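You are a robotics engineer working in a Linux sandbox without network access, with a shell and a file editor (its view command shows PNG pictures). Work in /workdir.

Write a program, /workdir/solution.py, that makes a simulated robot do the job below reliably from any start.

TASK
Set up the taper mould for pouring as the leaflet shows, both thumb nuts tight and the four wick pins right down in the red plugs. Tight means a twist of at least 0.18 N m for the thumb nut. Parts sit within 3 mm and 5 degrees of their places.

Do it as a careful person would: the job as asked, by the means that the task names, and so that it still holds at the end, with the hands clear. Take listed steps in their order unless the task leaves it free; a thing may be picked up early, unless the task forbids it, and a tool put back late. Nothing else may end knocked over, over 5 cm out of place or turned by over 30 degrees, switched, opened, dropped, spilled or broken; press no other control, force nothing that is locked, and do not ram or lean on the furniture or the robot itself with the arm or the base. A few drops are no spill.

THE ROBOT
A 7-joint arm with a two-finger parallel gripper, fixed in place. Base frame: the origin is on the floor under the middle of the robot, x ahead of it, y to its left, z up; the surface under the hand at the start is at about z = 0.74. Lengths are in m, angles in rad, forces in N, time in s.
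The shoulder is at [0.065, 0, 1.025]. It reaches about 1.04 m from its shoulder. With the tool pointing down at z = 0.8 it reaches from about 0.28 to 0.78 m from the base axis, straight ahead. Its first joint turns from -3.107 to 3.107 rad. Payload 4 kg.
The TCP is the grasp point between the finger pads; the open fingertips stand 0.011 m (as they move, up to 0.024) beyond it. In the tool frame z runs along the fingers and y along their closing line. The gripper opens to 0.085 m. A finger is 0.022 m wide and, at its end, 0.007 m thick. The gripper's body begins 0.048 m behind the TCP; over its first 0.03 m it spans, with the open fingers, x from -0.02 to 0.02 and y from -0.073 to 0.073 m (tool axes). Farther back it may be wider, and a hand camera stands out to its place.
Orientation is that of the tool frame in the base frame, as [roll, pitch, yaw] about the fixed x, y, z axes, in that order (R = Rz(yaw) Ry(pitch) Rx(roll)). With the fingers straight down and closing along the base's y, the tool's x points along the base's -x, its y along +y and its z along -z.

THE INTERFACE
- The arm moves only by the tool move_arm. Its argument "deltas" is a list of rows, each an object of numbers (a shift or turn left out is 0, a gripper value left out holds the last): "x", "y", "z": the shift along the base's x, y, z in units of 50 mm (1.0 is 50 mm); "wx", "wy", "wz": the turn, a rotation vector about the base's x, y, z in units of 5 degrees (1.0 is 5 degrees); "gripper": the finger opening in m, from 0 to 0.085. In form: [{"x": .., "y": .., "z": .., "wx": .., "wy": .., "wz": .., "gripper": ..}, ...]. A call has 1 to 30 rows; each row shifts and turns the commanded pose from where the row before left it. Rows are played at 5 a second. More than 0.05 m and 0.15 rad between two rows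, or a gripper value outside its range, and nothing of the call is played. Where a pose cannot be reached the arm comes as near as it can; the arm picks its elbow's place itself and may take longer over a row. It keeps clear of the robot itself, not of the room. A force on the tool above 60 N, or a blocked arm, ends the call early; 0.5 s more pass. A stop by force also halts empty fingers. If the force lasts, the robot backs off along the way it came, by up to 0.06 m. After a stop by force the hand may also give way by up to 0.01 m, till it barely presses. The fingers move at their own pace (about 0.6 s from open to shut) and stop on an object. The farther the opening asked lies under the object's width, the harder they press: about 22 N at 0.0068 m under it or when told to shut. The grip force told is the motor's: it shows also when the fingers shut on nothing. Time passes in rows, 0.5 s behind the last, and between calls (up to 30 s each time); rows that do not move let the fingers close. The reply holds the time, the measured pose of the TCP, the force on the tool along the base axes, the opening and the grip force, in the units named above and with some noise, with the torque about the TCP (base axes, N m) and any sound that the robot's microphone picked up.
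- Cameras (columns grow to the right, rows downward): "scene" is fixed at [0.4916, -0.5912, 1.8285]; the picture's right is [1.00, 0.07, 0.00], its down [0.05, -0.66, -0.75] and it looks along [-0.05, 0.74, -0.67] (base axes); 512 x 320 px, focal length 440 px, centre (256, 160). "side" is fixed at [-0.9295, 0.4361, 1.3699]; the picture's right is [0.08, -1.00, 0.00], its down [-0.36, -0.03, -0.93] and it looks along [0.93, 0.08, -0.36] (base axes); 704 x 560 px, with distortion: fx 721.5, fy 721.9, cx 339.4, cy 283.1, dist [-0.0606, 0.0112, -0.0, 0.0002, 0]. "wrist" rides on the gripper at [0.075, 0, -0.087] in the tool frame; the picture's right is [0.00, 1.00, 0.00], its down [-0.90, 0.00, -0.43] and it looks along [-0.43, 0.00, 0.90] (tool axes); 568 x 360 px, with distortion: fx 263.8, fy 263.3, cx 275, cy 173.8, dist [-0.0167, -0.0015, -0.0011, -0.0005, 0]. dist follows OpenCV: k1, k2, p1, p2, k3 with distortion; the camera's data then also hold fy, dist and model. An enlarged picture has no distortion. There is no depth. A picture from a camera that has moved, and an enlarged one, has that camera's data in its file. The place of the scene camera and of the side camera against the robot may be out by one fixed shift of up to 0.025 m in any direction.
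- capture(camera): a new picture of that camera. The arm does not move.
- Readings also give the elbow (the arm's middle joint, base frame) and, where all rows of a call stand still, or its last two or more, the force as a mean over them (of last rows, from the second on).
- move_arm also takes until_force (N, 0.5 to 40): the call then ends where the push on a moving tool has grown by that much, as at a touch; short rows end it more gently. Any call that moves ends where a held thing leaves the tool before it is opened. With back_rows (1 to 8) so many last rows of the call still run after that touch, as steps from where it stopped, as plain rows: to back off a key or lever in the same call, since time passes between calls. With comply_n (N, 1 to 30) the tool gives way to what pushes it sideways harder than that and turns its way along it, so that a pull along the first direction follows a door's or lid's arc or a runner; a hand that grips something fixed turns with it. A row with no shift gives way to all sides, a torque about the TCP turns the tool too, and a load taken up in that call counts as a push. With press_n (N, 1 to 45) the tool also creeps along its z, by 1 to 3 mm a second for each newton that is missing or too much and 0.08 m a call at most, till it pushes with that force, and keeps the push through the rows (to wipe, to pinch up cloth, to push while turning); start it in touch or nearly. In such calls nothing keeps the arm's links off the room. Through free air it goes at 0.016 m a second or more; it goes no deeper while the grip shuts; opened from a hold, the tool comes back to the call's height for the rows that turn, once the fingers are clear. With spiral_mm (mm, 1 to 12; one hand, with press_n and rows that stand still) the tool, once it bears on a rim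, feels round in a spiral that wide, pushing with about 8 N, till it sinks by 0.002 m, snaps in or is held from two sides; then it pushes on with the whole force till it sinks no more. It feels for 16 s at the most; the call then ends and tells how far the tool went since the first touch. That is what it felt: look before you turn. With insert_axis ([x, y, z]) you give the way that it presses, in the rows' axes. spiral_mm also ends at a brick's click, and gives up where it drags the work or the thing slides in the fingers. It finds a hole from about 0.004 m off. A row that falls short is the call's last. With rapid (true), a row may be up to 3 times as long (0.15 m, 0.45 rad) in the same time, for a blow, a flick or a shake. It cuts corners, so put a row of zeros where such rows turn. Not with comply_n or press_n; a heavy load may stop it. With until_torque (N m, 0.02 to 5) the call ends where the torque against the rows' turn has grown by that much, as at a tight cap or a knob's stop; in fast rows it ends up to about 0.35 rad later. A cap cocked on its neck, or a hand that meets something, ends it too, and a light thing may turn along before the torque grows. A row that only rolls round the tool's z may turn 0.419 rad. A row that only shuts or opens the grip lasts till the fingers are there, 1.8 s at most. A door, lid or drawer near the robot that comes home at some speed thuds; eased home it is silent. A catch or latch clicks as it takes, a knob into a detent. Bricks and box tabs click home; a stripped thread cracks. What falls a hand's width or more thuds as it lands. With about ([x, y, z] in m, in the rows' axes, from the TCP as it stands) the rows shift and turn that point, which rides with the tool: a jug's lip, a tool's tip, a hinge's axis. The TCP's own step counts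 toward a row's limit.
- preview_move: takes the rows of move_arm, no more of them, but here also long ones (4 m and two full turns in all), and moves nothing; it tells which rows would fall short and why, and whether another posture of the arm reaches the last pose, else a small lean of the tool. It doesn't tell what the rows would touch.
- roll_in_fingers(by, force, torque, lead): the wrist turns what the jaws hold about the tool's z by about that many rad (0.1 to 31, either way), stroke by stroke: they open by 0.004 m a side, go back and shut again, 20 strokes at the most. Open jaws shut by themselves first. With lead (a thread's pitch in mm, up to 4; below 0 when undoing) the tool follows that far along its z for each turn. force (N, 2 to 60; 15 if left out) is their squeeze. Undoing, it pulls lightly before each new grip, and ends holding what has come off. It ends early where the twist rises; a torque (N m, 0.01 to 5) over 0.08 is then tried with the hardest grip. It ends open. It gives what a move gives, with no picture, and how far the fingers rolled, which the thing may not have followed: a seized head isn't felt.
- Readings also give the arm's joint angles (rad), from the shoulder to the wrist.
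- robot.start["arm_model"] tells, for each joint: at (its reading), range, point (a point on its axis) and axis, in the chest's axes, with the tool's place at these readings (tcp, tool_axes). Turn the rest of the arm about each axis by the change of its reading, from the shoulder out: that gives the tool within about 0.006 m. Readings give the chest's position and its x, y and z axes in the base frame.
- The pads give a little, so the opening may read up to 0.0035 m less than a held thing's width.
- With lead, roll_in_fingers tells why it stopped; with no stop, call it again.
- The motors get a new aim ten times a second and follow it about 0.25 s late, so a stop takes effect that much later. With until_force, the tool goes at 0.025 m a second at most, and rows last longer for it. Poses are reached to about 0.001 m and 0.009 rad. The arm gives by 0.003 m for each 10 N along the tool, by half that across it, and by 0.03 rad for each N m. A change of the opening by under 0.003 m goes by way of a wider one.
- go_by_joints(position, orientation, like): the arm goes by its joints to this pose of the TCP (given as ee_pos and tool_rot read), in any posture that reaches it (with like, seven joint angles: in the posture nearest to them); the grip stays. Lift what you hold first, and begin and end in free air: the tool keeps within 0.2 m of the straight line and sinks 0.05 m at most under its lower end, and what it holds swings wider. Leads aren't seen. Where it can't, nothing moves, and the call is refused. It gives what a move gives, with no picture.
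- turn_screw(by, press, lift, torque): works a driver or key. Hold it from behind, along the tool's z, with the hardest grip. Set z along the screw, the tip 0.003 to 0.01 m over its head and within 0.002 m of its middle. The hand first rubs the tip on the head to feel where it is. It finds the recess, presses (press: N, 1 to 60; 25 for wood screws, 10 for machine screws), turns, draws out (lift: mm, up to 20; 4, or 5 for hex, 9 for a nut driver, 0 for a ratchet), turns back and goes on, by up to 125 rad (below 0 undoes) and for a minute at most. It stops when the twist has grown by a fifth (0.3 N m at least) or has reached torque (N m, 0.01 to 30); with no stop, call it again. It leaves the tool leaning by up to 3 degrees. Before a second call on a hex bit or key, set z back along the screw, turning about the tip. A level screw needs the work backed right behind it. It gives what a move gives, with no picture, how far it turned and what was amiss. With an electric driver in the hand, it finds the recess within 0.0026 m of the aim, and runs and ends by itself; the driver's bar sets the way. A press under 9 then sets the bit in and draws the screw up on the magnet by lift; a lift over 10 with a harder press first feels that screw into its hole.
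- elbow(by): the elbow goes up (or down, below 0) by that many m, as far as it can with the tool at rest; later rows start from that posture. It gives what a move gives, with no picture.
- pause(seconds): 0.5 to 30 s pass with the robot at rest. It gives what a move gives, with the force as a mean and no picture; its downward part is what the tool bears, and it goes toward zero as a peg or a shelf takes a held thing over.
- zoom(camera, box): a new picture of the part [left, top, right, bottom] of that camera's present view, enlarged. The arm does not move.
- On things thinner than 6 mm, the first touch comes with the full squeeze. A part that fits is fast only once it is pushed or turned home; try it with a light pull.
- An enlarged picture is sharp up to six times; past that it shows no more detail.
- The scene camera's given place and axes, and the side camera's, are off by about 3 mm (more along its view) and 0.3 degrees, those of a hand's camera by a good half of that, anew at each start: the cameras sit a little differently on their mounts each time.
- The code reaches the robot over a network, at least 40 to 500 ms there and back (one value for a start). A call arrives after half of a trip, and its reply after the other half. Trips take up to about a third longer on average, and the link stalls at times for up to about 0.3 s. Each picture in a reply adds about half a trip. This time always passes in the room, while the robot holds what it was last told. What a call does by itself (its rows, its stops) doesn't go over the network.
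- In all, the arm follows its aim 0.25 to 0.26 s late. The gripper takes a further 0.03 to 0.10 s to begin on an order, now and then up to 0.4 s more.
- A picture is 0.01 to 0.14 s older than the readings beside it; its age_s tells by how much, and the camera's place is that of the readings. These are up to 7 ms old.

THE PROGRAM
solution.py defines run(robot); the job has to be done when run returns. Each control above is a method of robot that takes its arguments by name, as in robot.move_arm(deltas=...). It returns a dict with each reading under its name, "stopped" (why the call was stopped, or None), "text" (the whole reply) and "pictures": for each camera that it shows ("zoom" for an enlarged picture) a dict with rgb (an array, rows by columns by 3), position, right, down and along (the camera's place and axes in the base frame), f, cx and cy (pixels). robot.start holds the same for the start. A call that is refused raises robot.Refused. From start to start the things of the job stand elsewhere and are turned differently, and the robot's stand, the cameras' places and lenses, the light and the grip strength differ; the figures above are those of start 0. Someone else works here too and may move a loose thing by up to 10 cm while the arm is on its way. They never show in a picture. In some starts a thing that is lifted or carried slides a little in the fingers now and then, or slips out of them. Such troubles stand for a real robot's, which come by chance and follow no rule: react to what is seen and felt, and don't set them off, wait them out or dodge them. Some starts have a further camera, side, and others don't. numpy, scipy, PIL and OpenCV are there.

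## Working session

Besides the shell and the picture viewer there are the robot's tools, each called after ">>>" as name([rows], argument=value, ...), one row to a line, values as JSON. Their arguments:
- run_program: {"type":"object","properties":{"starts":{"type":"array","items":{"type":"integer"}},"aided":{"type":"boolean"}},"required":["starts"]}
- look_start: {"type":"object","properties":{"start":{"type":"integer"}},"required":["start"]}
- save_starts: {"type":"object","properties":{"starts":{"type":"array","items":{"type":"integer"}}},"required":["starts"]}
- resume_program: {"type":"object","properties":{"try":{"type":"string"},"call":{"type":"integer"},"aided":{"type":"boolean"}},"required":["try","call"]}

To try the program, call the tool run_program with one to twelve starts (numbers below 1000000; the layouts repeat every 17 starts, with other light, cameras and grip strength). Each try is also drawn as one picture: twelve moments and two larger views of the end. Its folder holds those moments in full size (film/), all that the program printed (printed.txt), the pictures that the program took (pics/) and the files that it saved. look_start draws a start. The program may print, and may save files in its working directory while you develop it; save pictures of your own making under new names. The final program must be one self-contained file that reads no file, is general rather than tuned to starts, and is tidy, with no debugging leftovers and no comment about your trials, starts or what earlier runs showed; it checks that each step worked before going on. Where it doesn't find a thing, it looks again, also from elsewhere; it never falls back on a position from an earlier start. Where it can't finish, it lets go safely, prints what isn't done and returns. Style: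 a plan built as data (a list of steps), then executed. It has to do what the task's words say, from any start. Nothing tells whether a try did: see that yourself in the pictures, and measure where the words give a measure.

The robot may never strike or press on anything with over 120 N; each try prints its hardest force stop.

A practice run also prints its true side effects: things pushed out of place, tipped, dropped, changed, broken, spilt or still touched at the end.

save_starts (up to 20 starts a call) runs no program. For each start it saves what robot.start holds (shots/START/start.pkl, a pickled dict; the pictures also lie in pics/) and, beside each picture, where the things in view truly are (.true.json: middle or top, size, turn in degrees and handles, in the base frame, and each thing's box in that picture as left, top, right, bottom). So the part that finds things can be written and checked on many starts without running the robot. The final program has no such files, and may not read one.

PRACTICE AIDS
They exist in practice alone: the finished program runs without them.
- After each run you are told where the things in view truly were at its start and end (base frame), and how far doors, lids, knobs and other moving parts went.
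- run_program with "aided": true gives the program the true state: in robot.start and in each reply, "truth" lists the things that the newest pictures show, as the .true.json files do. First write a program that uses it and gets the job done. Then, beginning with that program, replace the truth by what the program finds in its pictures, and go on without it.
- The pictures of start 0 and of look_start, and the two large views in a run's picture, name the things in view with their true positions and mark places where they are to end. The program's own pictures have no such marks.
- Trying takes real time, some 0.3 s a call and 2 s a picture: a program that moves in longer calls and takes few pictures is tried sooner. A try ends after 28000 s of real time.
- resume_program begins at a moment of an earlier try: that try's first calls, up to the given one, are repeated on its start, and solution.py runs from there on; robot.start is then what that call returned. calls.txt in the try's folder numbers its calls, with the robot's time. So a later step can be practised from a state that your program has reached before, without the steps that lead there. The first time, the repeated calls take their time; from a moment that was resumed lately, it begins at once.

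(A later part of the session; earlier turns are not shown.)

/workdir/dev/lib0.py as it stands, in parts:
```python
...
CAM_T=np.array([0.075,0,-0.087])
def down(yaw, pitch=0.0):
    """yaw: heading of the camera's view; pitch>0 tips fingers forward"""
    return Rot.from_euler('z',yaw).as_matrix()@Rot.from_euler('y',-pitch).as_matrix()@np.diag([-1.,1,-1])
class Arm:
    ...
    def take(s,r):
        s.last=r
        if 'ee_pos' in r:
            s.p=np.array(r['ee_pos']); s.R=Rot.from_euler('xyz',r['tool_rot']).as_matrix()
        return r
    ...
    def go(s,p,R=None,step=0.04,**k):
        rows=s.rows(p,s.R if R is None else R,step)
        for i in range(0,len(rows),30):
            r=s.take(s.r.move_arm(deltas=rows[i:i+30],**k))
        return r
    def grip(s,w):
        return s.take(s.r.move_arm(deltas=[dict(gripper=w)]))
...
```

View /workdir/runs/003_start0/pics/003_zoom.png

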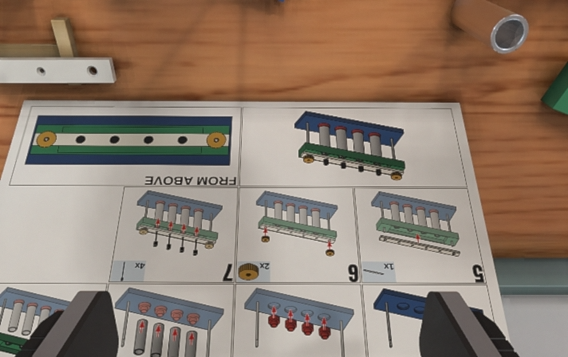

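```bash
cd /workdir; cat > dev/mont.py <<'E'
import sys, cv2, numpy as np, os
# mont.py out cols scale files...
out=sys.argv[1]; cols=int(sys.argv[2]); sc=float(sys.argv[3]); fs=sys.argv[4:]
ims=[]
for f in fs:
    im=cv2.imread(f); im=cv2.resize(im,None,fx=sc,fy=sc,interpolation=cv2.INTER_AREA if sc<1 else cv2.INTER_CUBIC)
    cv2.putText(im,os.path.basename(f)[:-4],(3,14),0,0.45,(0,255,255),1); ims.append(im)
H=max(i.shape[0] for i in ims); W=max(i.shape[1] for i in ims)
rows=(len(ims)+cols-1)//cols
M=np.zeros((rows*H,cols*W,3),np.uint8)
for k,i in enumerate(ims):
    M[k//cols*H:k//cols*H+i.shape[0],k%cols*W:k%cols*W+i.shape[1]]=i
cv2.imwrite(out,M)
E
cd runs/003_start0/pics; python3 /workdir/dev/mont.py /tmp/a.png 2 1.3 004_zoom.png 005_zoom.png 007_zoom.png 008_zoom.png 009_zoom.png 010_zoom.png
```

```text
(no output)
```

View /tmp/a.png

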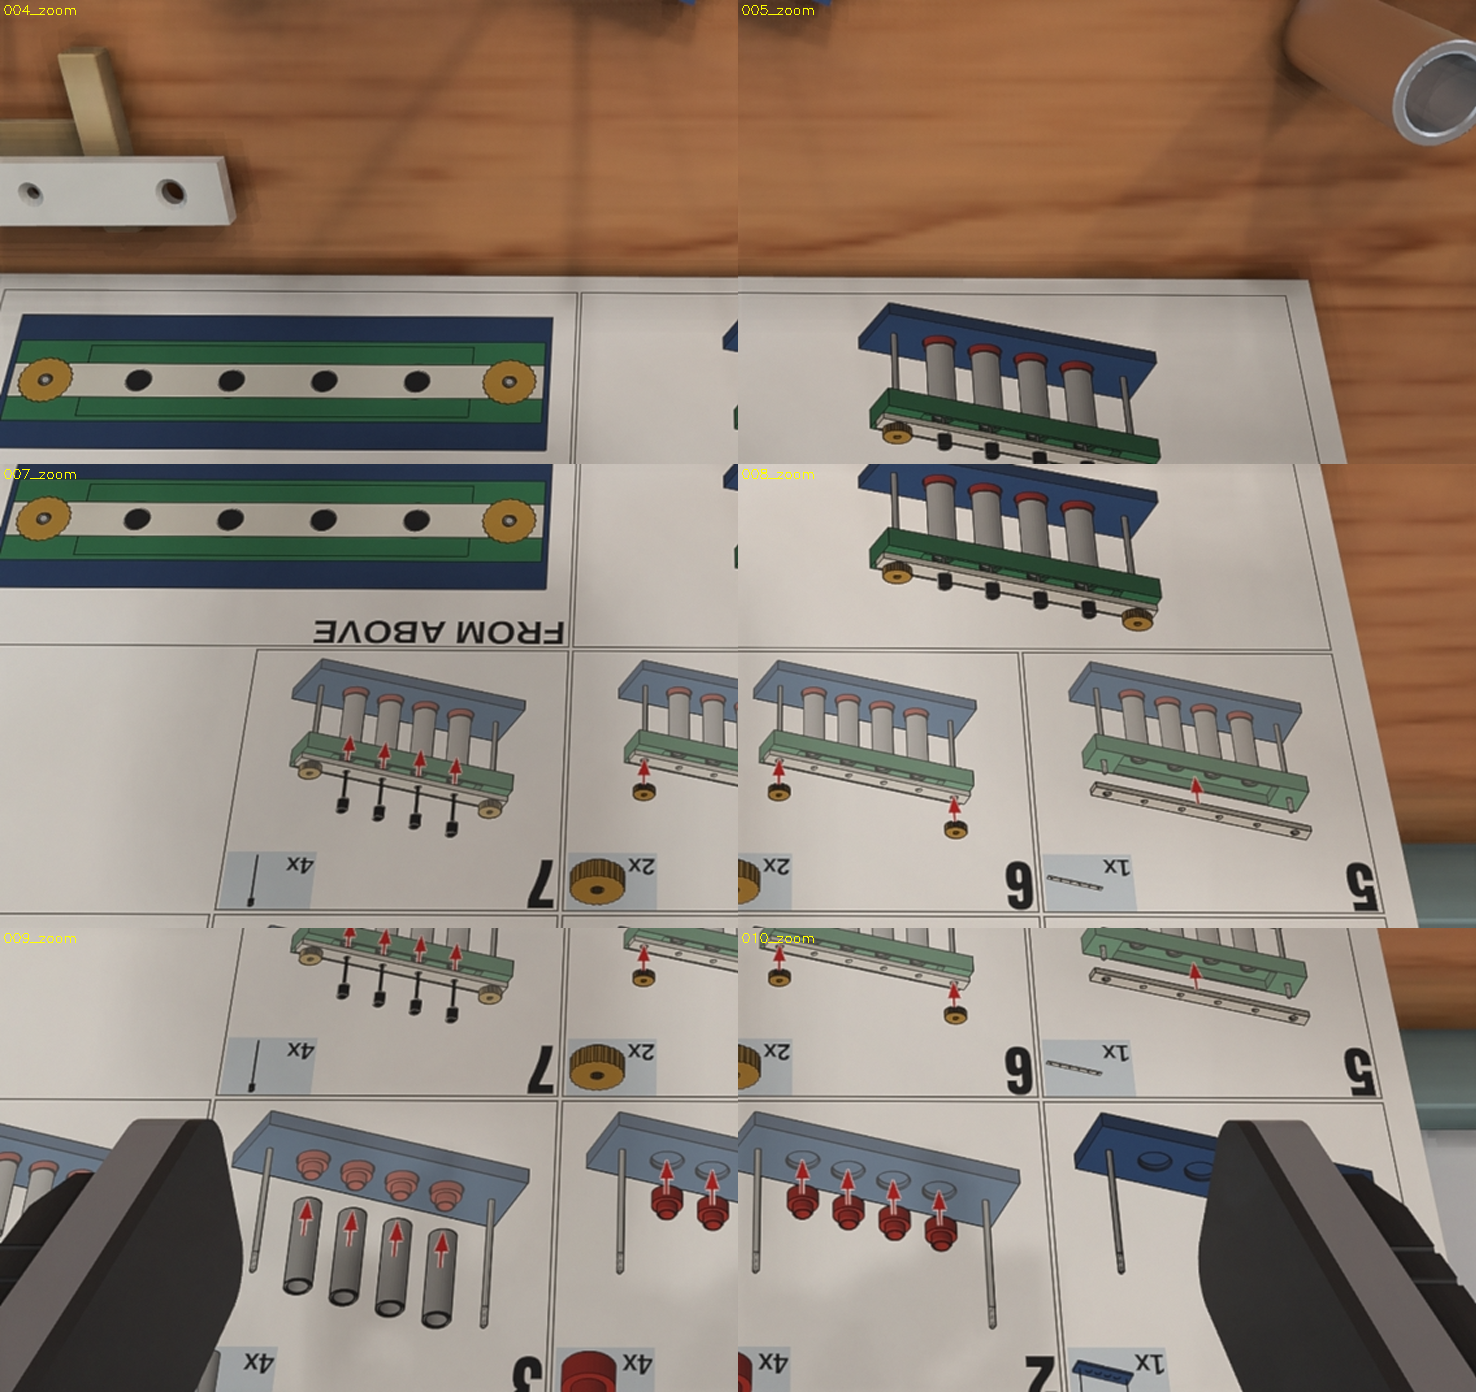

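```bash
cd /workdir; cat >> dev/lib0.py <<'E'
def proj(p,X):
    d=np.array(X)-p['position']; z=d@p['along']
    return np.array([p['cx']+p['f']*(d@p['right'])/z,p['cy']+p['f']*(d@p['down'])/z])
def zoom_at(robot,a,X,half):
    R=a.R; cam=dict(position=a.p+R@CAM_T,right=R@[0,1,0],down=R@[-0.903,0,-0.43],along=R@[-0.43,0,0.903],f=263.8,cx=275,cy=173.8)
    u=proj(cam,X); h=half*263.8/np.linalg.norm(np.array(X)-cam['position'])
    w=h*568/360
    return robot.zoom(camera='wrist',box=[int(max(0,u[0]-w)),int(max(0,u[1]-h)),int(min(568,u[0]+w)),int(min(360,u[1]+h))])
E
cat dev/lib0.py > solution.py; cat >> solution.py <<'E'
def run(robot):
    a=Arm(robot)
    T={}
    for t in robot.start['truth']: print(t)
    def look(X,dist,yaw,pitch,half,up=0.0):
        R=down(np.radians(yaw),np.radians(pitch)); along=R@np.array([-0.43,0,0.903]); dn=R@np.array([-0.903,0,-0.43])
        c=np.array(X)-along*dist+dn*up*dist
        r=a.go(c-R@CAM_T,R)
        print(X,r['ee_pos'],r['joint angles'],r['stopped'])
        zoom_at(robot,a,X,half)
    a.go(a.p,down(np.radians(90)))
    # start 10
    look([0.45,-0.158,0.76],0.36,90,-15,0.1)
    look([0.45,-0.158,0.80],0.36,90,35,0.1)
    for x in (0.332,0.568):
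        look([x,-0.16,0.88],0.22,90,35,0.022)
    look([0.425,-0.16,0.75],0.28,90,10,0.025)
    look([0.425,-0.16,0.75],0.28,90,-25,0.025)
    look([0.428,-0.293,0.75],0.25,90,-25,0.022)
    look([0.428,-0.293,0.75],0.27,90,30,0.022)
    a.go(a.p+[0,0,0.2])
    look([0.427,0.157,0.75],0.27,90,-25,0.022)
    a.go(a.p+[0,0,0.1])
    look([0.438,0.033,0.75],0.36,90,20,0.022)
    look([0.53,0.033,0.83],0.25,90,-25,0.022)
    look([0.53,0.033,0.785],0.33,100,25,0.055)
    look([0.627,0.242,0.76],0.3,150,-20,0.1)
    look([0.627,0.242,0.76],0.3,100,15,0.06)
    look([0.627,0.242,0.76],0.25,100,-20,0.035)
    look([0.624,0.13,0.76],0.25,100,-20,0.035)
    look([0.54,0.2,0.76],0.33,100,10,0.06)
    a.go([0.5,-0.3,1.05],down(np.radians(90)))
    look([0.6,-0.37,0.76],0.36,90,-15,0.15)
    look([0.546,-0.35,0.83],0.33,45,25,0.08)
    look([0.546,-0.329,0.86],0.22,45,25,0.025)
    look([0.546,-0.329,0.78],0.3,45,25,0.025)
    look([0.652,-0.30,0.76],0.28,90,-20,0.04)
    look([0.652,-0.47,0.76],0.3,90,10,0.04)
E
```

```text
(no output)
```

>>> run_program(starts=[10], aided=true)

```text
start 10: the program ran to its end; ended at 78 s after 50 calls; force stops 0; side effects: none; picture: runs/004_start10/film.png
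truly, at the start (base frame, m): mould base middle [0.45, -0.158, 0.817], turned -178.0 degrees; tip plug middle [0.473, 0.348, 0.752], turned 154.0 degrees; tip plug middle [0.495, 0.283, 0.752], turned -8.0 degrees; tip plug middle [0.427, 0.157, 0.752], turned -81.0 degrees; tip plug middle [0.438, 0.033, 0.752], turned -155.0 degrees; mould tube middle [0.53, 0.033, 0.785], turned -40.0 degrees; mould tube middle [0.349, -0.017, 0.785], turned 69.0 degrees; mould tube middle [0.623, 0.005, 0.785], turned -101.0 degrees; mould tube middle [0.709, 0.225, 0.785], turned -4.0 degrees; pouring head middle [0.627, 0.242, 0.752], turned -92.0 degrees; pin guide middle [0.651, -0.39, 0.756], turned -92.0 degrees; wick pin middle [0.539, -0.279, 0.812], turned -83.0 degrees; wick pin middle [0.545, -0.329, 0.812], turned -83.0 degrees; wick pin middle [0.549, -0.377, 0.812], turned -83.0 degrees; wick pin middle [0.554, -0.427, 0.812], turned -83.0 degrees; thumb nut middle [0.428, -0.293, 0.747], turned -75.0 degrees
truly, at the end (base frame, m): mould base middle [0.45, -0.158, 0.817], turned -178.0 degrees; tip plug middle [0.473, 0.348, 0.752], turned 154.0 degrees; tip plug middle [0.495, 0.283, 0.752], turned -8.0 degrees; tip plug middle [0.427, 0.157, 0.752], turned -81.0 degrees; tip plug middle [0.438, 0.033, 0.752], turned -155.0 degrees; mould tube middle [0.53, 0.033, 0.785], turned -40.0 degrees; mould tube middle [0.349, -0.017, 0.785], turned 69.0 degrees; mould tube middle [0.623, 0.005, 0.785], turned -101.0 degrees; mould tube middle [0.709, 0.225, 0.785], turned -4.0 degrees; pouring head middle [0.627, 0.242, 0.752], turned -92.0 degrees; pin guide middle [0.651, -0.39, 0.756], turned -92.0 degrees; wick pin middle [0.539, -0.279, 0.812], turned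 -83.0 degrees; wick pin middle [0.545, -0.329, 0.812], turned -83.0 degrees; wick pin middle [0.549, -0.377, 0.812], turned -83.0 degrees; wick pin middle [0.554, -0.427, 0.812], turned -83.0 degrees; thumb nut middle [0.428, -0.293, 0.747], turned -75.0 degrees
umb nut', 'centre': [0.428, -0.293, 0.747], 'size': [0.026, 0.026, 0.014], 'yaw': -75.0, 'tilt': 0, 'foot_top_z': [0.74, 0.754]}
[0.45, -0.158, 0.76] [0.4513, -0.1745, 1.0084] [-0.009, 0.271, 0.302, 1.71, 0.19, 1.1, -1.358] None
[0.45, -0.158, 0.8] [0.4502, -0.3599, 0.9488] [-0.925, 0.997, 0.059, 0.737, -0.401, 1.909, -0.637] None
[0.332, -0.16, 0.88] [0.3304, -0.2374, 0.9627] [-0.953, 0.565, 0.068, 1.552, -0.342, 1.566, -0.454] None
[0.568, -0.16, 0.88] [0.569, -0.241, 0.961] [-0.686, 0.977, 0.009, 0.74, -0.476, 1.82, -0.902] None
[0.425, -0.16, 0.75] [0.4243, -0.2344, 0.9054] [-0.585, 0.515, 0.134, 1.674, -0.232, 1.084, -0.744] None
[0.425, -0.16, 0.75] [0.4233, -0.1293, 0.9206] [0.469, 0.374, 0.611, 2.025, 0.319, 0.787, -1.696] None
[0.428, -0.293, 0.75] [0.429, -0.2636, 0.887] [0.059, 0.489, 0.567, 1.981, 0.253, 0.564, -1.34] None
[0.428, -0.293, 0.75] [0.4279, -0.4077, 0.8662] [-1.011, 1.082, -0.056, 0.778, -0.237, 1.723, -0.574] None
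[0.427, 0.157, 0.75] [0.4253, 0.1839, 0.908] [0.421, 0.635, -0.463, 1.62, 0.572, 1.347, -2.66] None
[0.438, 0.033, 0.75] [0.4359, -0.1243, 0.9449] [-0.876, 0.485, -0.475, 1.695, -0.108, 1.162, -1.086] None
[0.53, 0.033, 0.83] [0.5309, 0.0652, 0.9708] [0.206, 0.583, -0.307, 1.429, 0.559, 1.401, -2.225] None
[0.53, 0.033, 0.785] [0.5566, -0.1158, 0.9454] [-0.712, 0.798, -0.559, 1.196, -0.003, 1.422, -1.129] None
[0.627, 0.242, 0.76] [0.6169, 0.2475, 0.9513] [0.332, 0.721, -0.464, 1.253, 0.688, 1.18, -1.452] None
[0.627, 0.242, 0.76] [0.6435, 0.1427, 0.924] [-0.124, 0.862, -0.529, 1.063, 0.14, 1.278, -1.67] None
[0.627, 0.242, 0.76] [0.6239, 0.2576, 0.9026] [0.501, 0.984, -0.243, 0.819, 0.513, 1.529, -2.117] None
[0.624, 0.13, 0.76] [0.6214, 0.1472, 0.9011] [0.325, 0.834, -0.223, 1.136, 0.51, 1.33, -2.044] None
[0.54, 0.2, 0.76] [0.5591, 0.0999, 0.9561] [-0.204, 0.609, -0.506, 1.403, 0.119, 1.185, -1.655] None
[0.6, -0.37, 0.76] [0.5978, -0.3849, 1.0109] [-0.6, 0.819, -0.237, 0.78, 0.415, 1.447, -1.161] None
[0.546, -0.35, 0.83] [0.4439, -0.4597, 0.9915] [-1.223, 0.866, -0.374, 0.84, -0.148, 1.552, -1.386] None
[0.546, -0.329, 0.86] [0.4983, -0.3733, 0.9515] [-1.127, 0.777, -0.401, 1.159, -0.164, 1.271, -1.477] None
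[0.546, -0.329, 0.78] [0.456, -0.4187, 0.9244] [-1.216, 0.838, -0.382, 1.127, -0.157, 1.29, -1.363] None
[0.652, -0.3, 0.76] [0.6512, -0.2859, 0.9331] [-0.37, 0.852, -0.171, 0.986, 0.492, 1.253, -1.454] None
[0.652, -0.47, 0.76] [0.6531, -0.4127, 0.9318] [-0.578, 1.257, -0.267, 0.052, 0.353, 1.772, -0.979] None
```

>>> save_starts(starts=[17,18,22,32,34,35,39,49,1000,1001,1002,1003])

```text
shots/17: start.pkl, pics/000_scene.true.json, pics/000_wrist.true.json, pics/000_side.true.json
shots/18: start.pkl, pics/000_scene.true.json, pics/000_wrist.true.json, pics/000_side.true.json
shots/22: start.pkl, pics/000_scene.true.json, pics/000_wrist.true.json, pics/000_side.true.json
shots/32: start.pkl, pics/000_scene.true.json, pics/000_wrist.true.json, pics/000_side.true.json
shots/34: start.pkl, pics/000_scene.true.json, pics/000_wrist.true.json, pics/000_side.true.json
shots/35: start.pkl, pics/000_scene.true.json, pics/000_wrist.true.json, pics/000_side.true.json
shots/39: start.pkl, pics/000_scene.true.json, pics/000_wrist.true.json, pics/000_side.true.json
shots/49: start.pkl, pics/000_scene.true.json, pics/000_wrist.true.json, pics/000_side.true.json
shots/1000: start.pkl, pics/000_scene.true.json, pics/000_wrist.true.json, pics/000_side.true.json
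shots/1001: start.pkl, pics/000_scene.true.json, pics/000_wrist.true.json, pics/000_side.true.json
shots/1002: start.pkl, pics/000_scene.true.json, pics/000_wrist.true.json, pics/000_side.true.json
shots/1003: start.pkl, pics/000_scene.true.json, pics/000_wrist.true.json, pics/000_side.true.json
```

```bash
cd /workdir; python3 - <<'E'
import pickle,json
for s in (0,17,34,1003,1,18,35,5,22,39,15,32,49,1001,14,1000,16,1002):
    d=pickle.load(open(f'shots/{s}/start.pkl','rb'))
    T=json.load(open(f'shots/{s}/pics/000_scene.true.json'))['things']
    w=d['pictures']['wrist']
    print(s,s%17,d['ee_pos'],list(d['pictures']),d['pictures']['scene']['position'],w['f'],w['cx'],w['rgb'].shape,[(t['centre'],t['yaw']) for t in T if t['name'] in('mould base','pouring head')],[t['tilt'] for t in T if t['name']=='mould tube'])
E
cd runs/004_start10/pics; ls *zoom.png | tr '\n' ' '; L=($(ls *zoom.png)); python3 /workdir/dev/mont.py /tmp/a.png 3 1 ${L[@]:0:12};  python3 /workdir/dev/mont.py /tmp/b.png 3 1 ${L[@]:12:12}
```

```text
0 0 [0.0826, 0.4521, 1.0622] ['scene', 'wrist', 'side'] [ 0.4916 -0.5912  1.8285] 263.8 275.0 (360, 568, 3) [([0.357, 0.356, 0.817], -153.0), ([0.265, 0.803, 0.752], 116.0)] [0, 0, 0, 0]
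17 0 [0.4321, 0.3295, 1.0513] ['scene', 'wrist', 'side'] [ 0.3647 -0.3709  1.5584] 263.8 275.0 (360, 568, 3) [([0.357, 0.356, 0.817], -153.0), ([0.265, 0.803, 0.752], 116.0)] [0, 0, 0, 0]
34 0 [0.1008, 0.4113, 1.0862] ['scene', 'wrist', 'side'] [ 0.6709 -0.6621  1.6875] 263.8 275.0 (360, 568, 3) [([0.357, 0.356, 0.817], -153.0), ([0.265, 0.803, 0.752], 116.0)] [0, 0, 0, 0]
1003 0 [0.1509, 0.3443, 1.0953] ['scene', 'wrist', 'side'] [ 0.4065 -0.3916  1.5286] 263.8 275.0 (360, 568, 3) [([0.357, 0.356, 0.817], -153.0), ([0.265, 0.803, 0.752], 116.0)] [0, 0, 0, 0]
1 1 [0.3101, 0.325, 1.0887] ['scene', 'wrist', 'side'] [ 0.279  -0.4831  1.6822] 263.8 275.0 (360, 568, 3) [([0.495, 0.015, 0.817], 180.0), ([0.768, 0.486, 0.752], 116.0)] [0, 0, 0, 0]
18 1 [0.4215, 0.072, 1.1194] ['scene', 'wrist', 'side'] [0.1315 0.8905 1.4805] 263.8 275.0 (360, 568, 3) [([0.495, 0.015, 0.817], 180.0), ([0.768, 0.486, 0.752], 116.0)] [0, 0, 0, 0]
35 1 [0.4278, 0.1684, 1.084] ['scene', 'wrist', 'side'] [ 0.0904 -0.4298  1.6321] 263.8 275.0 (360, 568, 3) [([0.495, 0.015, 0.817], 180.0), ([0.768, 0.486, 0.752], 116.0)] [0, 0, 0, 0]
5 5 [0.4172, 0.194, 1.0896] ['scene', 'wrist', 'side'] [-0.1042 -0.7922  1.6332] 263.8 275.0 (360, 568, 3) [([0.492, 0.159, 0.817], 25.0), ([0.638, 0.445, 0.752], -88.0)] [0, 0, 0, 58]
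22 5 [0.3931, 0.183, 1.1101] ['scene', 'wrist', 'side'] [ 0.0156 -0.6023  1.898 ] 263.8 275.0 (360, 568, 3) [([0.492, 0.159, 0.817], 25.0), ([0.638, 0.445, 0.752], -88.0)] [0, 0, 0, 58]
39 5 [0.1671, 0.4283, 1.0538] ['scene', 'wrist', 'side'] [-0.1712 -0.793   1.6143] 263.8 275.0 (360, 568, 3) [([0.492, 0.159, 0.817], 25.0), ([0.638, 0.445, 0.752], -88.0)] [0, 0, 0, 58]
15 15 [0.4368, 0.0584, 1.088] ['scene', 'wrist', 'side'] [-0.0061  0.5973  1.7057] 263.8 275.0 (360, 568, 3) [([0.425, 0.063, 0.817], 21.0), ([0.725, 0.483, 0.752], 65.0)] [0, 0, 90, 0]
32 15 [0.4105, 0.2073, 1.0824] ['scene', 'wrist', 'side'] [ 0.0678 -0.7982  1.8563] 263.8 275.0 (360, 568, 3) [([0.425, 0.063, 0.817], 21.0), ([0.725, 0.483, 0.752], 65.0)] [0, 0, 90, 0]
49 15 [0.2948, 0.353, 1.0727] ['scene', 'wrist', 'side'] [ 0.1829 -0.5815  1.6047] 263.8 275.0 (360, 568, 3) [([0.425, 0.063, 0.817], 21.0), ([0.725, 0.483, 0.752], 65.0)] [0, 0, 90, 0]
1001 15 [0.4361, -0.1459, 1.0569] ['scene', 'wrist', 'side'] [0.1713 0.6556 1.7606] 263.8 275.0 (360, 568, 3) [([0.425, 0.063, 0.817], 21.0), ([0.725, 0.483, 0.752], 65.0)] [0, 0, 90, 0]
14 14 [-0.0707, 0.4261, 1.077] ['scene', 'wrist', 'side'] [ 0.3811 -0.1845  1.6948] 263.8 275.0 (360, 568, 3) [([0.32, 0.371, 0.817], -136.0), ([0.207, 0.766, 0.752], -43.0)] [0, 0, 0, 0]
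1000 14 [0.2459, 0.2847, 1.1178] ['scene', 'wrist', 'side'] [-0.4167  0.7512  1.5288] 263.8 275.0 (360, 568, 3) [([0.32, 0.371, 0.817], -136.0), ([0.207, 0.766, 0.752], -43.0)] [0, 0, 0, 0]
16 16 [0.4877, -0.0971, 1.0776] ['scene', 'wrist', 'side'] [0.116  0.7637 1.4734] 263.8 275.0 (360, 568, 3) [([0.476, 0.126, 0.817], -2.0), ([0.638, 0.395, 0.752], -88.0)] [0, 0, 0, 0]
1002 16 [0.4781, 0.2264, 1.0258] ['scene', 'wrist', 'side'] [-0.367   1.1861  1.8929] 263.8 275.0 (360, 568, 3) [([0.476, 0.126, 0.817], -2.0), ([0.638, 0.395, 0.752], -88.0)] [0, 0, 0, 0]
003_zoom.png 006_zoom.png 008_zoom.png 011_zoom.png 013_zoom.png 016_zoom.png 018_zoom.png 021_zoom.png 025_zoom.png 029_zoom.png 031_zoom.png 034_zoom.png 036_zoom.png 039_zoom.png 041_zoom.png 043_zoom.png 046_zoom.png 050_zoom.png 052_zoom.png 055_zoom.png 057_zoom.png 060_zoom.png 062_zoom.png 
```

View /tmp/a.png

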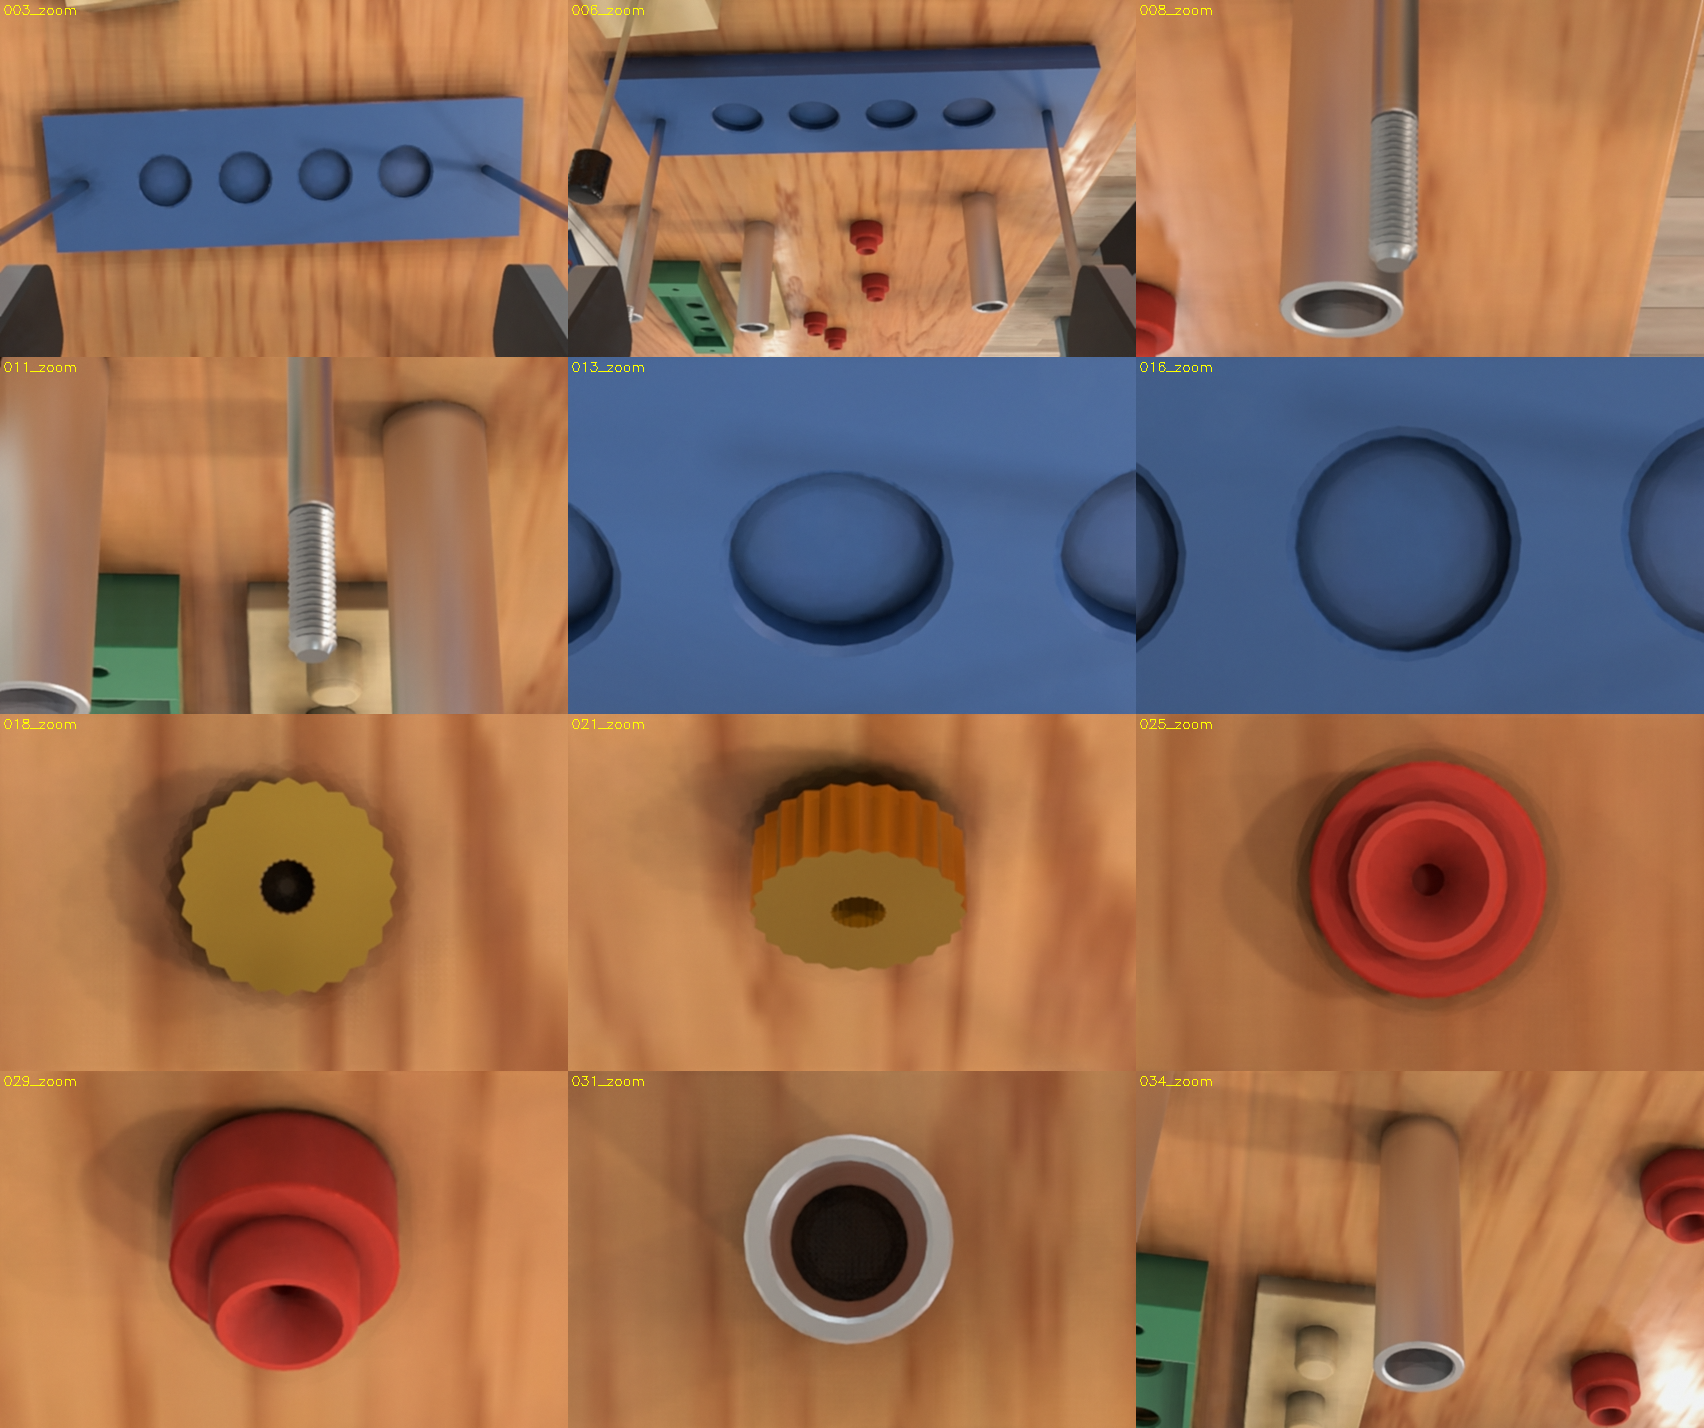

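View /tmp/b.png

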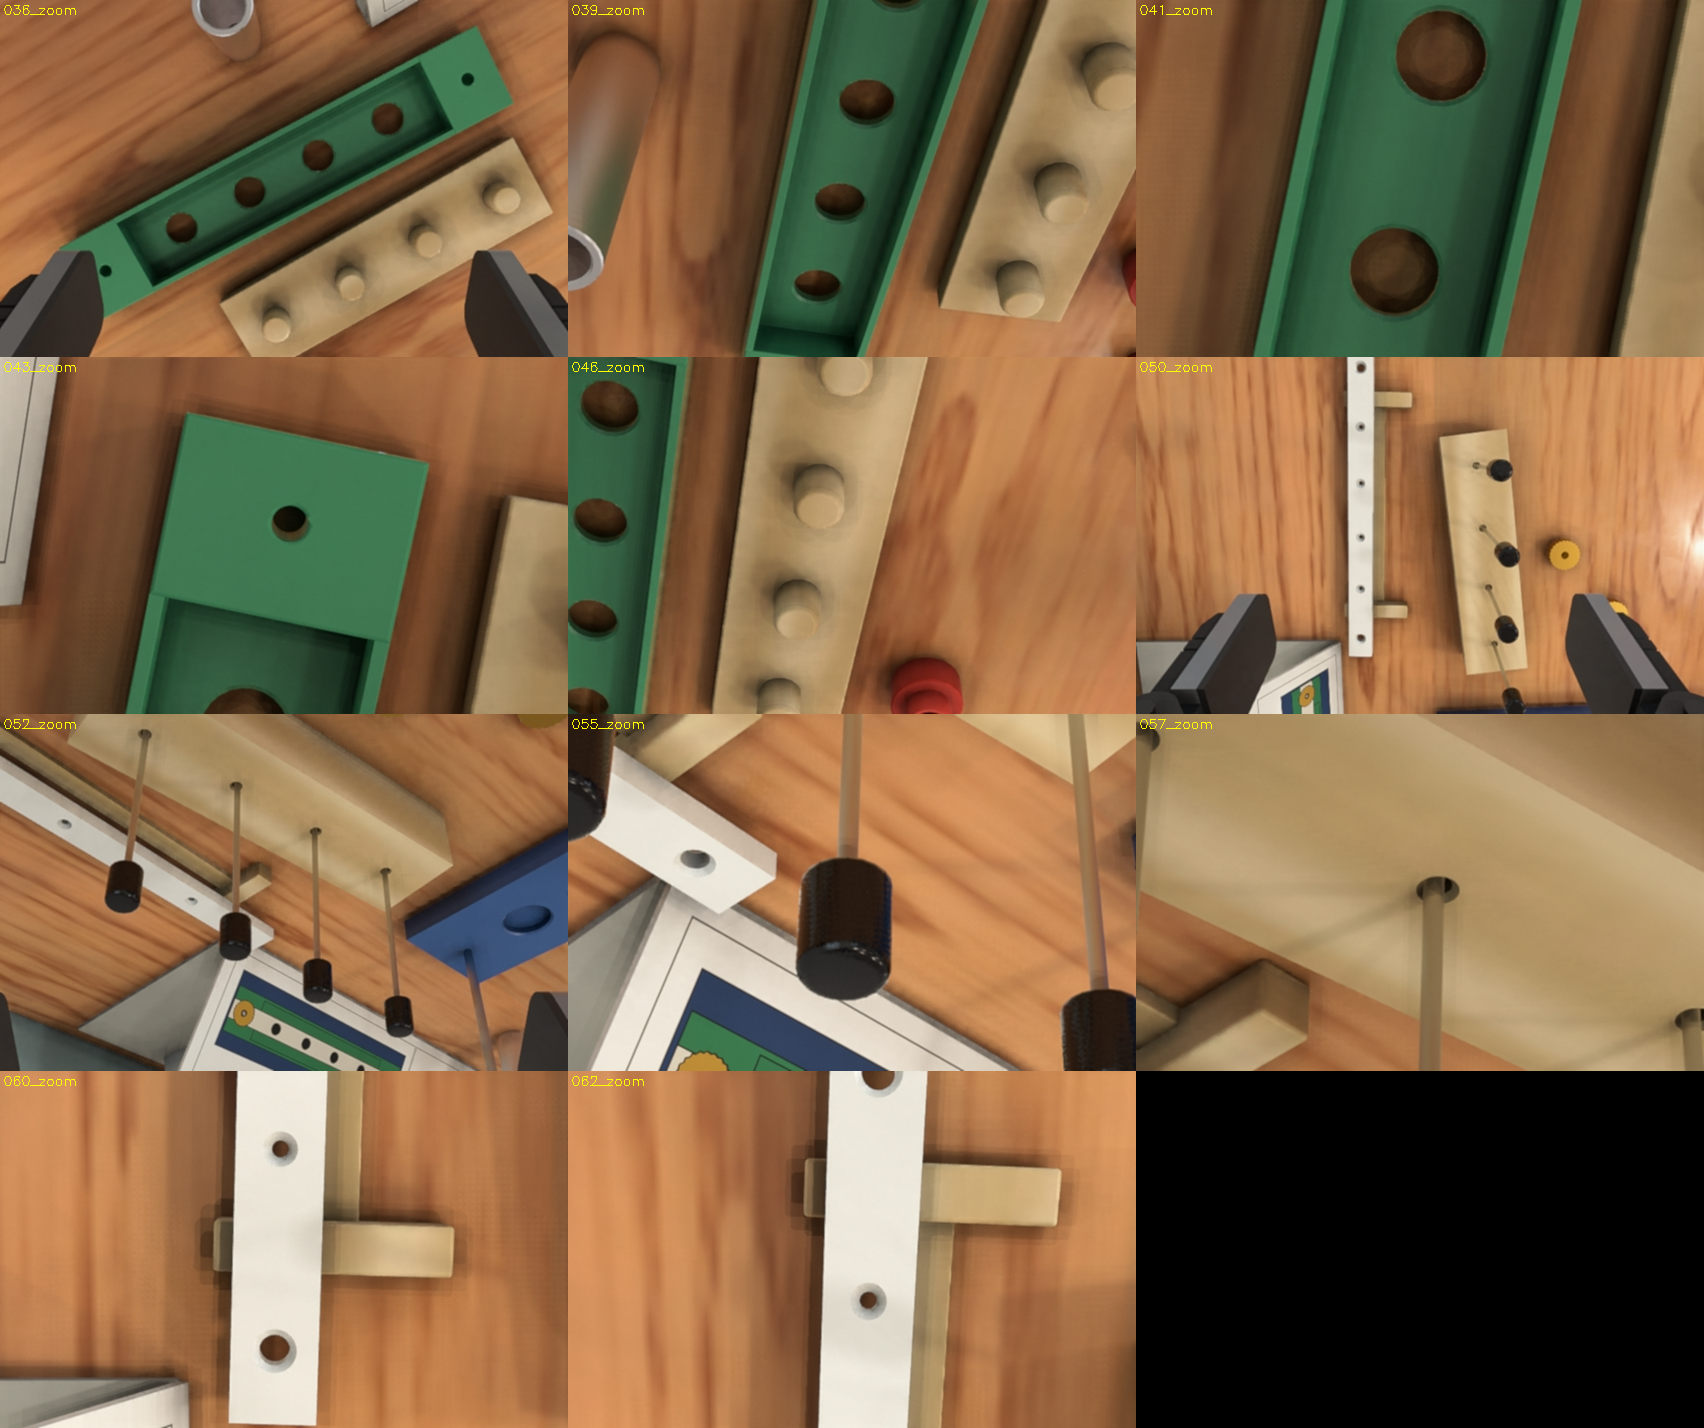

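```bash
cd /workdir; cat dev/lib0.py > solution.py; cat >> solution.py <<'E'
import time, pickle
def run(robot):
    a=Arm(robot)
    np.set_printoptions(precision=4,suppress=True,linewidth=150)
    def rep(tag,p,R):
        print(tag,'dp mm',(a.p-p)*1000,'dr mrad',Rot.from_matrix(a.R@R.T).as_rotvec()*1000,a.last['wrist_force'],a.last['clock'])
    side=robot.start['pictures']['side']; print(side['position'],side['along'])
    v=np.array([0.45,0.1,1.0])-side['position']; az=np.arctan2(v[1],v[0])
    p=np.array([0.45,0.1,1.05])
    a.go(a.p,down(np.radians(60)))
    for yaw in (az+np.pi/2,az+np.pi*0.999):
        R=down(yaw); a.go(p,R); rep('go',p,R)
        u=proj(side,p+[0,0,0.07]); h=0.12*side['f']/np.linalg.norm(v)
        print(robot.zoom(camera='side',box=[u[0]-h*1.25,u[1]-h,u[0]+h*1.25,u[1]+h])['text'])
        print('pose',a.p,a.R.tolist())
    a.grip(0.03); print(a.last['text'])
    robot.zoom(camera='side',box=[u[0]-h*1.25,u[1]-h,u[0]+h*1.25,u[1]+h])
    robot.capture(camera='wrist')
    R=down(np.radians(150))
    a.go(p,R); rep('go',p,R)
    for i in range(2):
        a.take(robot.move_arm(deltas=[dict(x=0)])); rep('zero',p,R)
    a.take(robot.pause(seconds=1)); rep('pause',p,R)
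    for i in range(3):
        a.go(p,R); rep('corr',p,R)
    for i in range(4):
        a.take(robot.move_arm(deltas=[dict(x=0.004)])); rep('0.2mm',p,R)
    for i in range(3):
        a.take(robot.move_arm(deltas=[dict(x=-0.004)])); rep('-0.2mm',p,R)
    for p in ([0.6,0.1,0.95],[0.4,0.25,0.95],[0.36,0.25,0.8]):
        p=np.array(p)
        a.go(p,R); rep('go',p,R)
        for i in range(2):
            a.go(p,R); rep('corr',p,R)
    for w in (0.03,0.0):
        a.grip(w)
        a.go([0.36,0.25,0.775],R)
        r=a.go([0.36,0.25,0.755],R,step=0.002,until_force=3); print(r['text'])
        r=robot.pause(seconds=0.5); print(r['ee_pos'],r['wrist_force'],r['gripper_width'])
        a.take(r);a.go([0.36,0.25,0.8],R)
    print(robot.preview_move(deltas=[dict(x=10)]))
    r=robot.go_by_joints(position=[0.45,0.0,1.05],orientation=[3.1416,0,0],like=[0,0.3,0,1.4,0,1.4,0]); print(r['text'])
    r=robot.capture(camera='wrist'); print(r)
E
```

```text
(no output)
```

>>> run_program(starts=[10])

```text
start 10: the program crashed; ended at 6 s after 3 calls; force stops 0; side effects: none; picture: runs/006_start10/film.png
truly, at the start (base frame, m): mould base middle [0.45, -0.158, 0.817], turned -178.0 degrees; tip plug middle [0.473, 0.348, 0.752], turned 154.0 degrees; tip plug middle [0.495, 0.283, 0.752], turned -8.0 degrees; tip plug middle [0.427, 0.157, 0.752], turned -81.0 degrees; tip plug middle [0.438, 0.033, 0.752], turned -155.0 degrees; mould tube middle [0.53, 0.033, 0.785], turned -40.0 degrees; mould tube middle [0.349, -0.017, 0.785], turned 69.0 degrees; mould tube middle [0.623, 0.005, 0.785], turned -101.0 degrees; mould tube middle [0.709, 0.225, 0.785], turned -4.0 degrees; pouring head middle [0.627, 0.242, 0.752], turned -92.0 degrees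; pin guide middle [0.651, -0.39, 0.756], turned -92.0 degrees; wick pin middle [0.539, -0.279, 0.812], turned -83.0 degrees; wick pin middle [0.545, -0.329, 0.812], turned -83.0 degrees; wick pin middle [0.549, -0.377, 0.812], turned -83.0 degrees; wick pin middle [0.554, -0.427, 0.812], turned -83.0 degrees; thumb nut middle [0.428, -0.293, 0.747], turned -75.0 degrees
truly, at the end (base frame, m): mould base middle [0.45, -0.158, 0.817], turned -178.0 degrees; tip plug middle [0.473, 0.348, 0.752], turned 154.0 degrees; tip plug middle [0.495, 0.283, 0.752], turned -8.0 degrees; tip plug middle [0.427, 0.157, 0.752], turned -81.0 degrees; tip plug middle [0.438, 0.033, 0.752], turned -155.0 degrees; mould tube middle [0.53, 0.033, 0.785], turned -40.0 degrees; mould tube middle [0.349, -0.017, 0.785], turned 69.0 degrees; mould tube middle [0.623, 0.005, 0.785], turned -101.0 degrees; mould tube middle [0.709, 0.225, 0.785], turned -4.0 degrees; pouring head middle [0.627, 0.242, 0.752], turned -92.0 degrees; pin guide middle [0.651, -0.39, 0.756], turned -92.0 degrees; wick pin middle [0.539, -0.279, 0.812], turned -83.0 degrees; wick pin middle [0.545, -0.329, 0.812], turned -83.0 degrees; wick pin middle [0.549, -0.377, 0.812], turned -83.0 degrees; wick pin middle [0.554, -0.427, 0.812], turned -83.0 degrees; thumb nut middle [0.428, -0.293, 0.747], turned -75.0 degrees
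[0.2349 0.8386 1.0867] [ 0.29   -0.9188 -0.2679]
go dp mm [-0.6 -0.5  0.5] dr mrad [-5.3741 -1.5482 -5.7959] [-0.4, 0.4, -0.5] 5.0
Traceback (most recent call last):
  File "solution.py", line 53, in run
    print(robot.zoom(camera='side',box=[u[0]-h*1.25,u[1]-h,u[0]+h*1.25,u[1]+h])['text'])
          ~~~~~~~~~~^^^^^^^^^^^^^^^^^^^^^^^^^^^^^^^^^^^^^^^^^^^^^^^^^^^^^^^^^^^
Refused: -36.85017439852909 is not a number from 0 to 560
```

```bash
cd /workdir; d=$(ls -d runs/* | tail -1); cat $d/printed.txt | cut -c1-260 | grep -v '^ *\[\[\?[ 0-9]*,' | grep -v '^$' | head -120; ls $d/pics; python3 dev/mont.py /tmp/a.png 3 0.9 $d/pics/*zoom.png
```

```text
[0.2349 0.8386 1.0867] [ 0.29   -0.9188 -0.2679]
go dp mm [-0.6 -0.5  0.5] dr mrad [-5.3741 -1.5482 -5.7959] [-0.4, 0.4, -0.5] 5.0
Traceback (most recent call last):
  File "solution.py", line 53, in run
    print(robot.zoom(camera='side',box=[u[0]-h*1.25,u[1]-h,u[0]+h*1.25,u[1]+h])['text'])
          ~~~~~~~~~~^^^^^^^^^^^^^^^^^^^^^^^^^^^^^^^^^^^^^^^^^^^^^^^^^^^^^^^^^^^
Refused: -36.85017439852909 is not a number from 0 to 560
000_scene.json
000_scene.png
000_side.json
000_side.png
000_wrist.json
000_wrist.png[ WARN:0@0.020] global loadsave.cpp:275 findDecoder imread_('runs/006_start10/pics/*zoom.png'): can't open/read file: check file path/integrity
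Traceback (most recent call last):
  File "/workdir/dev/mont.py", line 6, in <module>
    im=cv2.imread(f); im=cv2.resize(im,None,fx=sc,fy=sc,interpolation=cv2.INTER_AREA if sc<1 else cv2.INTER_CUBIC)
                         ~~~~~~~~~~^^^^^^^^^^^^^^^^^^^^^^^^^^^^^^^^^^^^^^^^^^^^^^^^^^^^^^^^^^^^^^^^^^^^^^^^^^^^^^^
cv2.error: OpenCV(4.12.0) /io/opencv/modules/imgproc/src/resize.cpp:4208: error: (-215:Assertion failed) !ssize.empty() in function 'resize'
```

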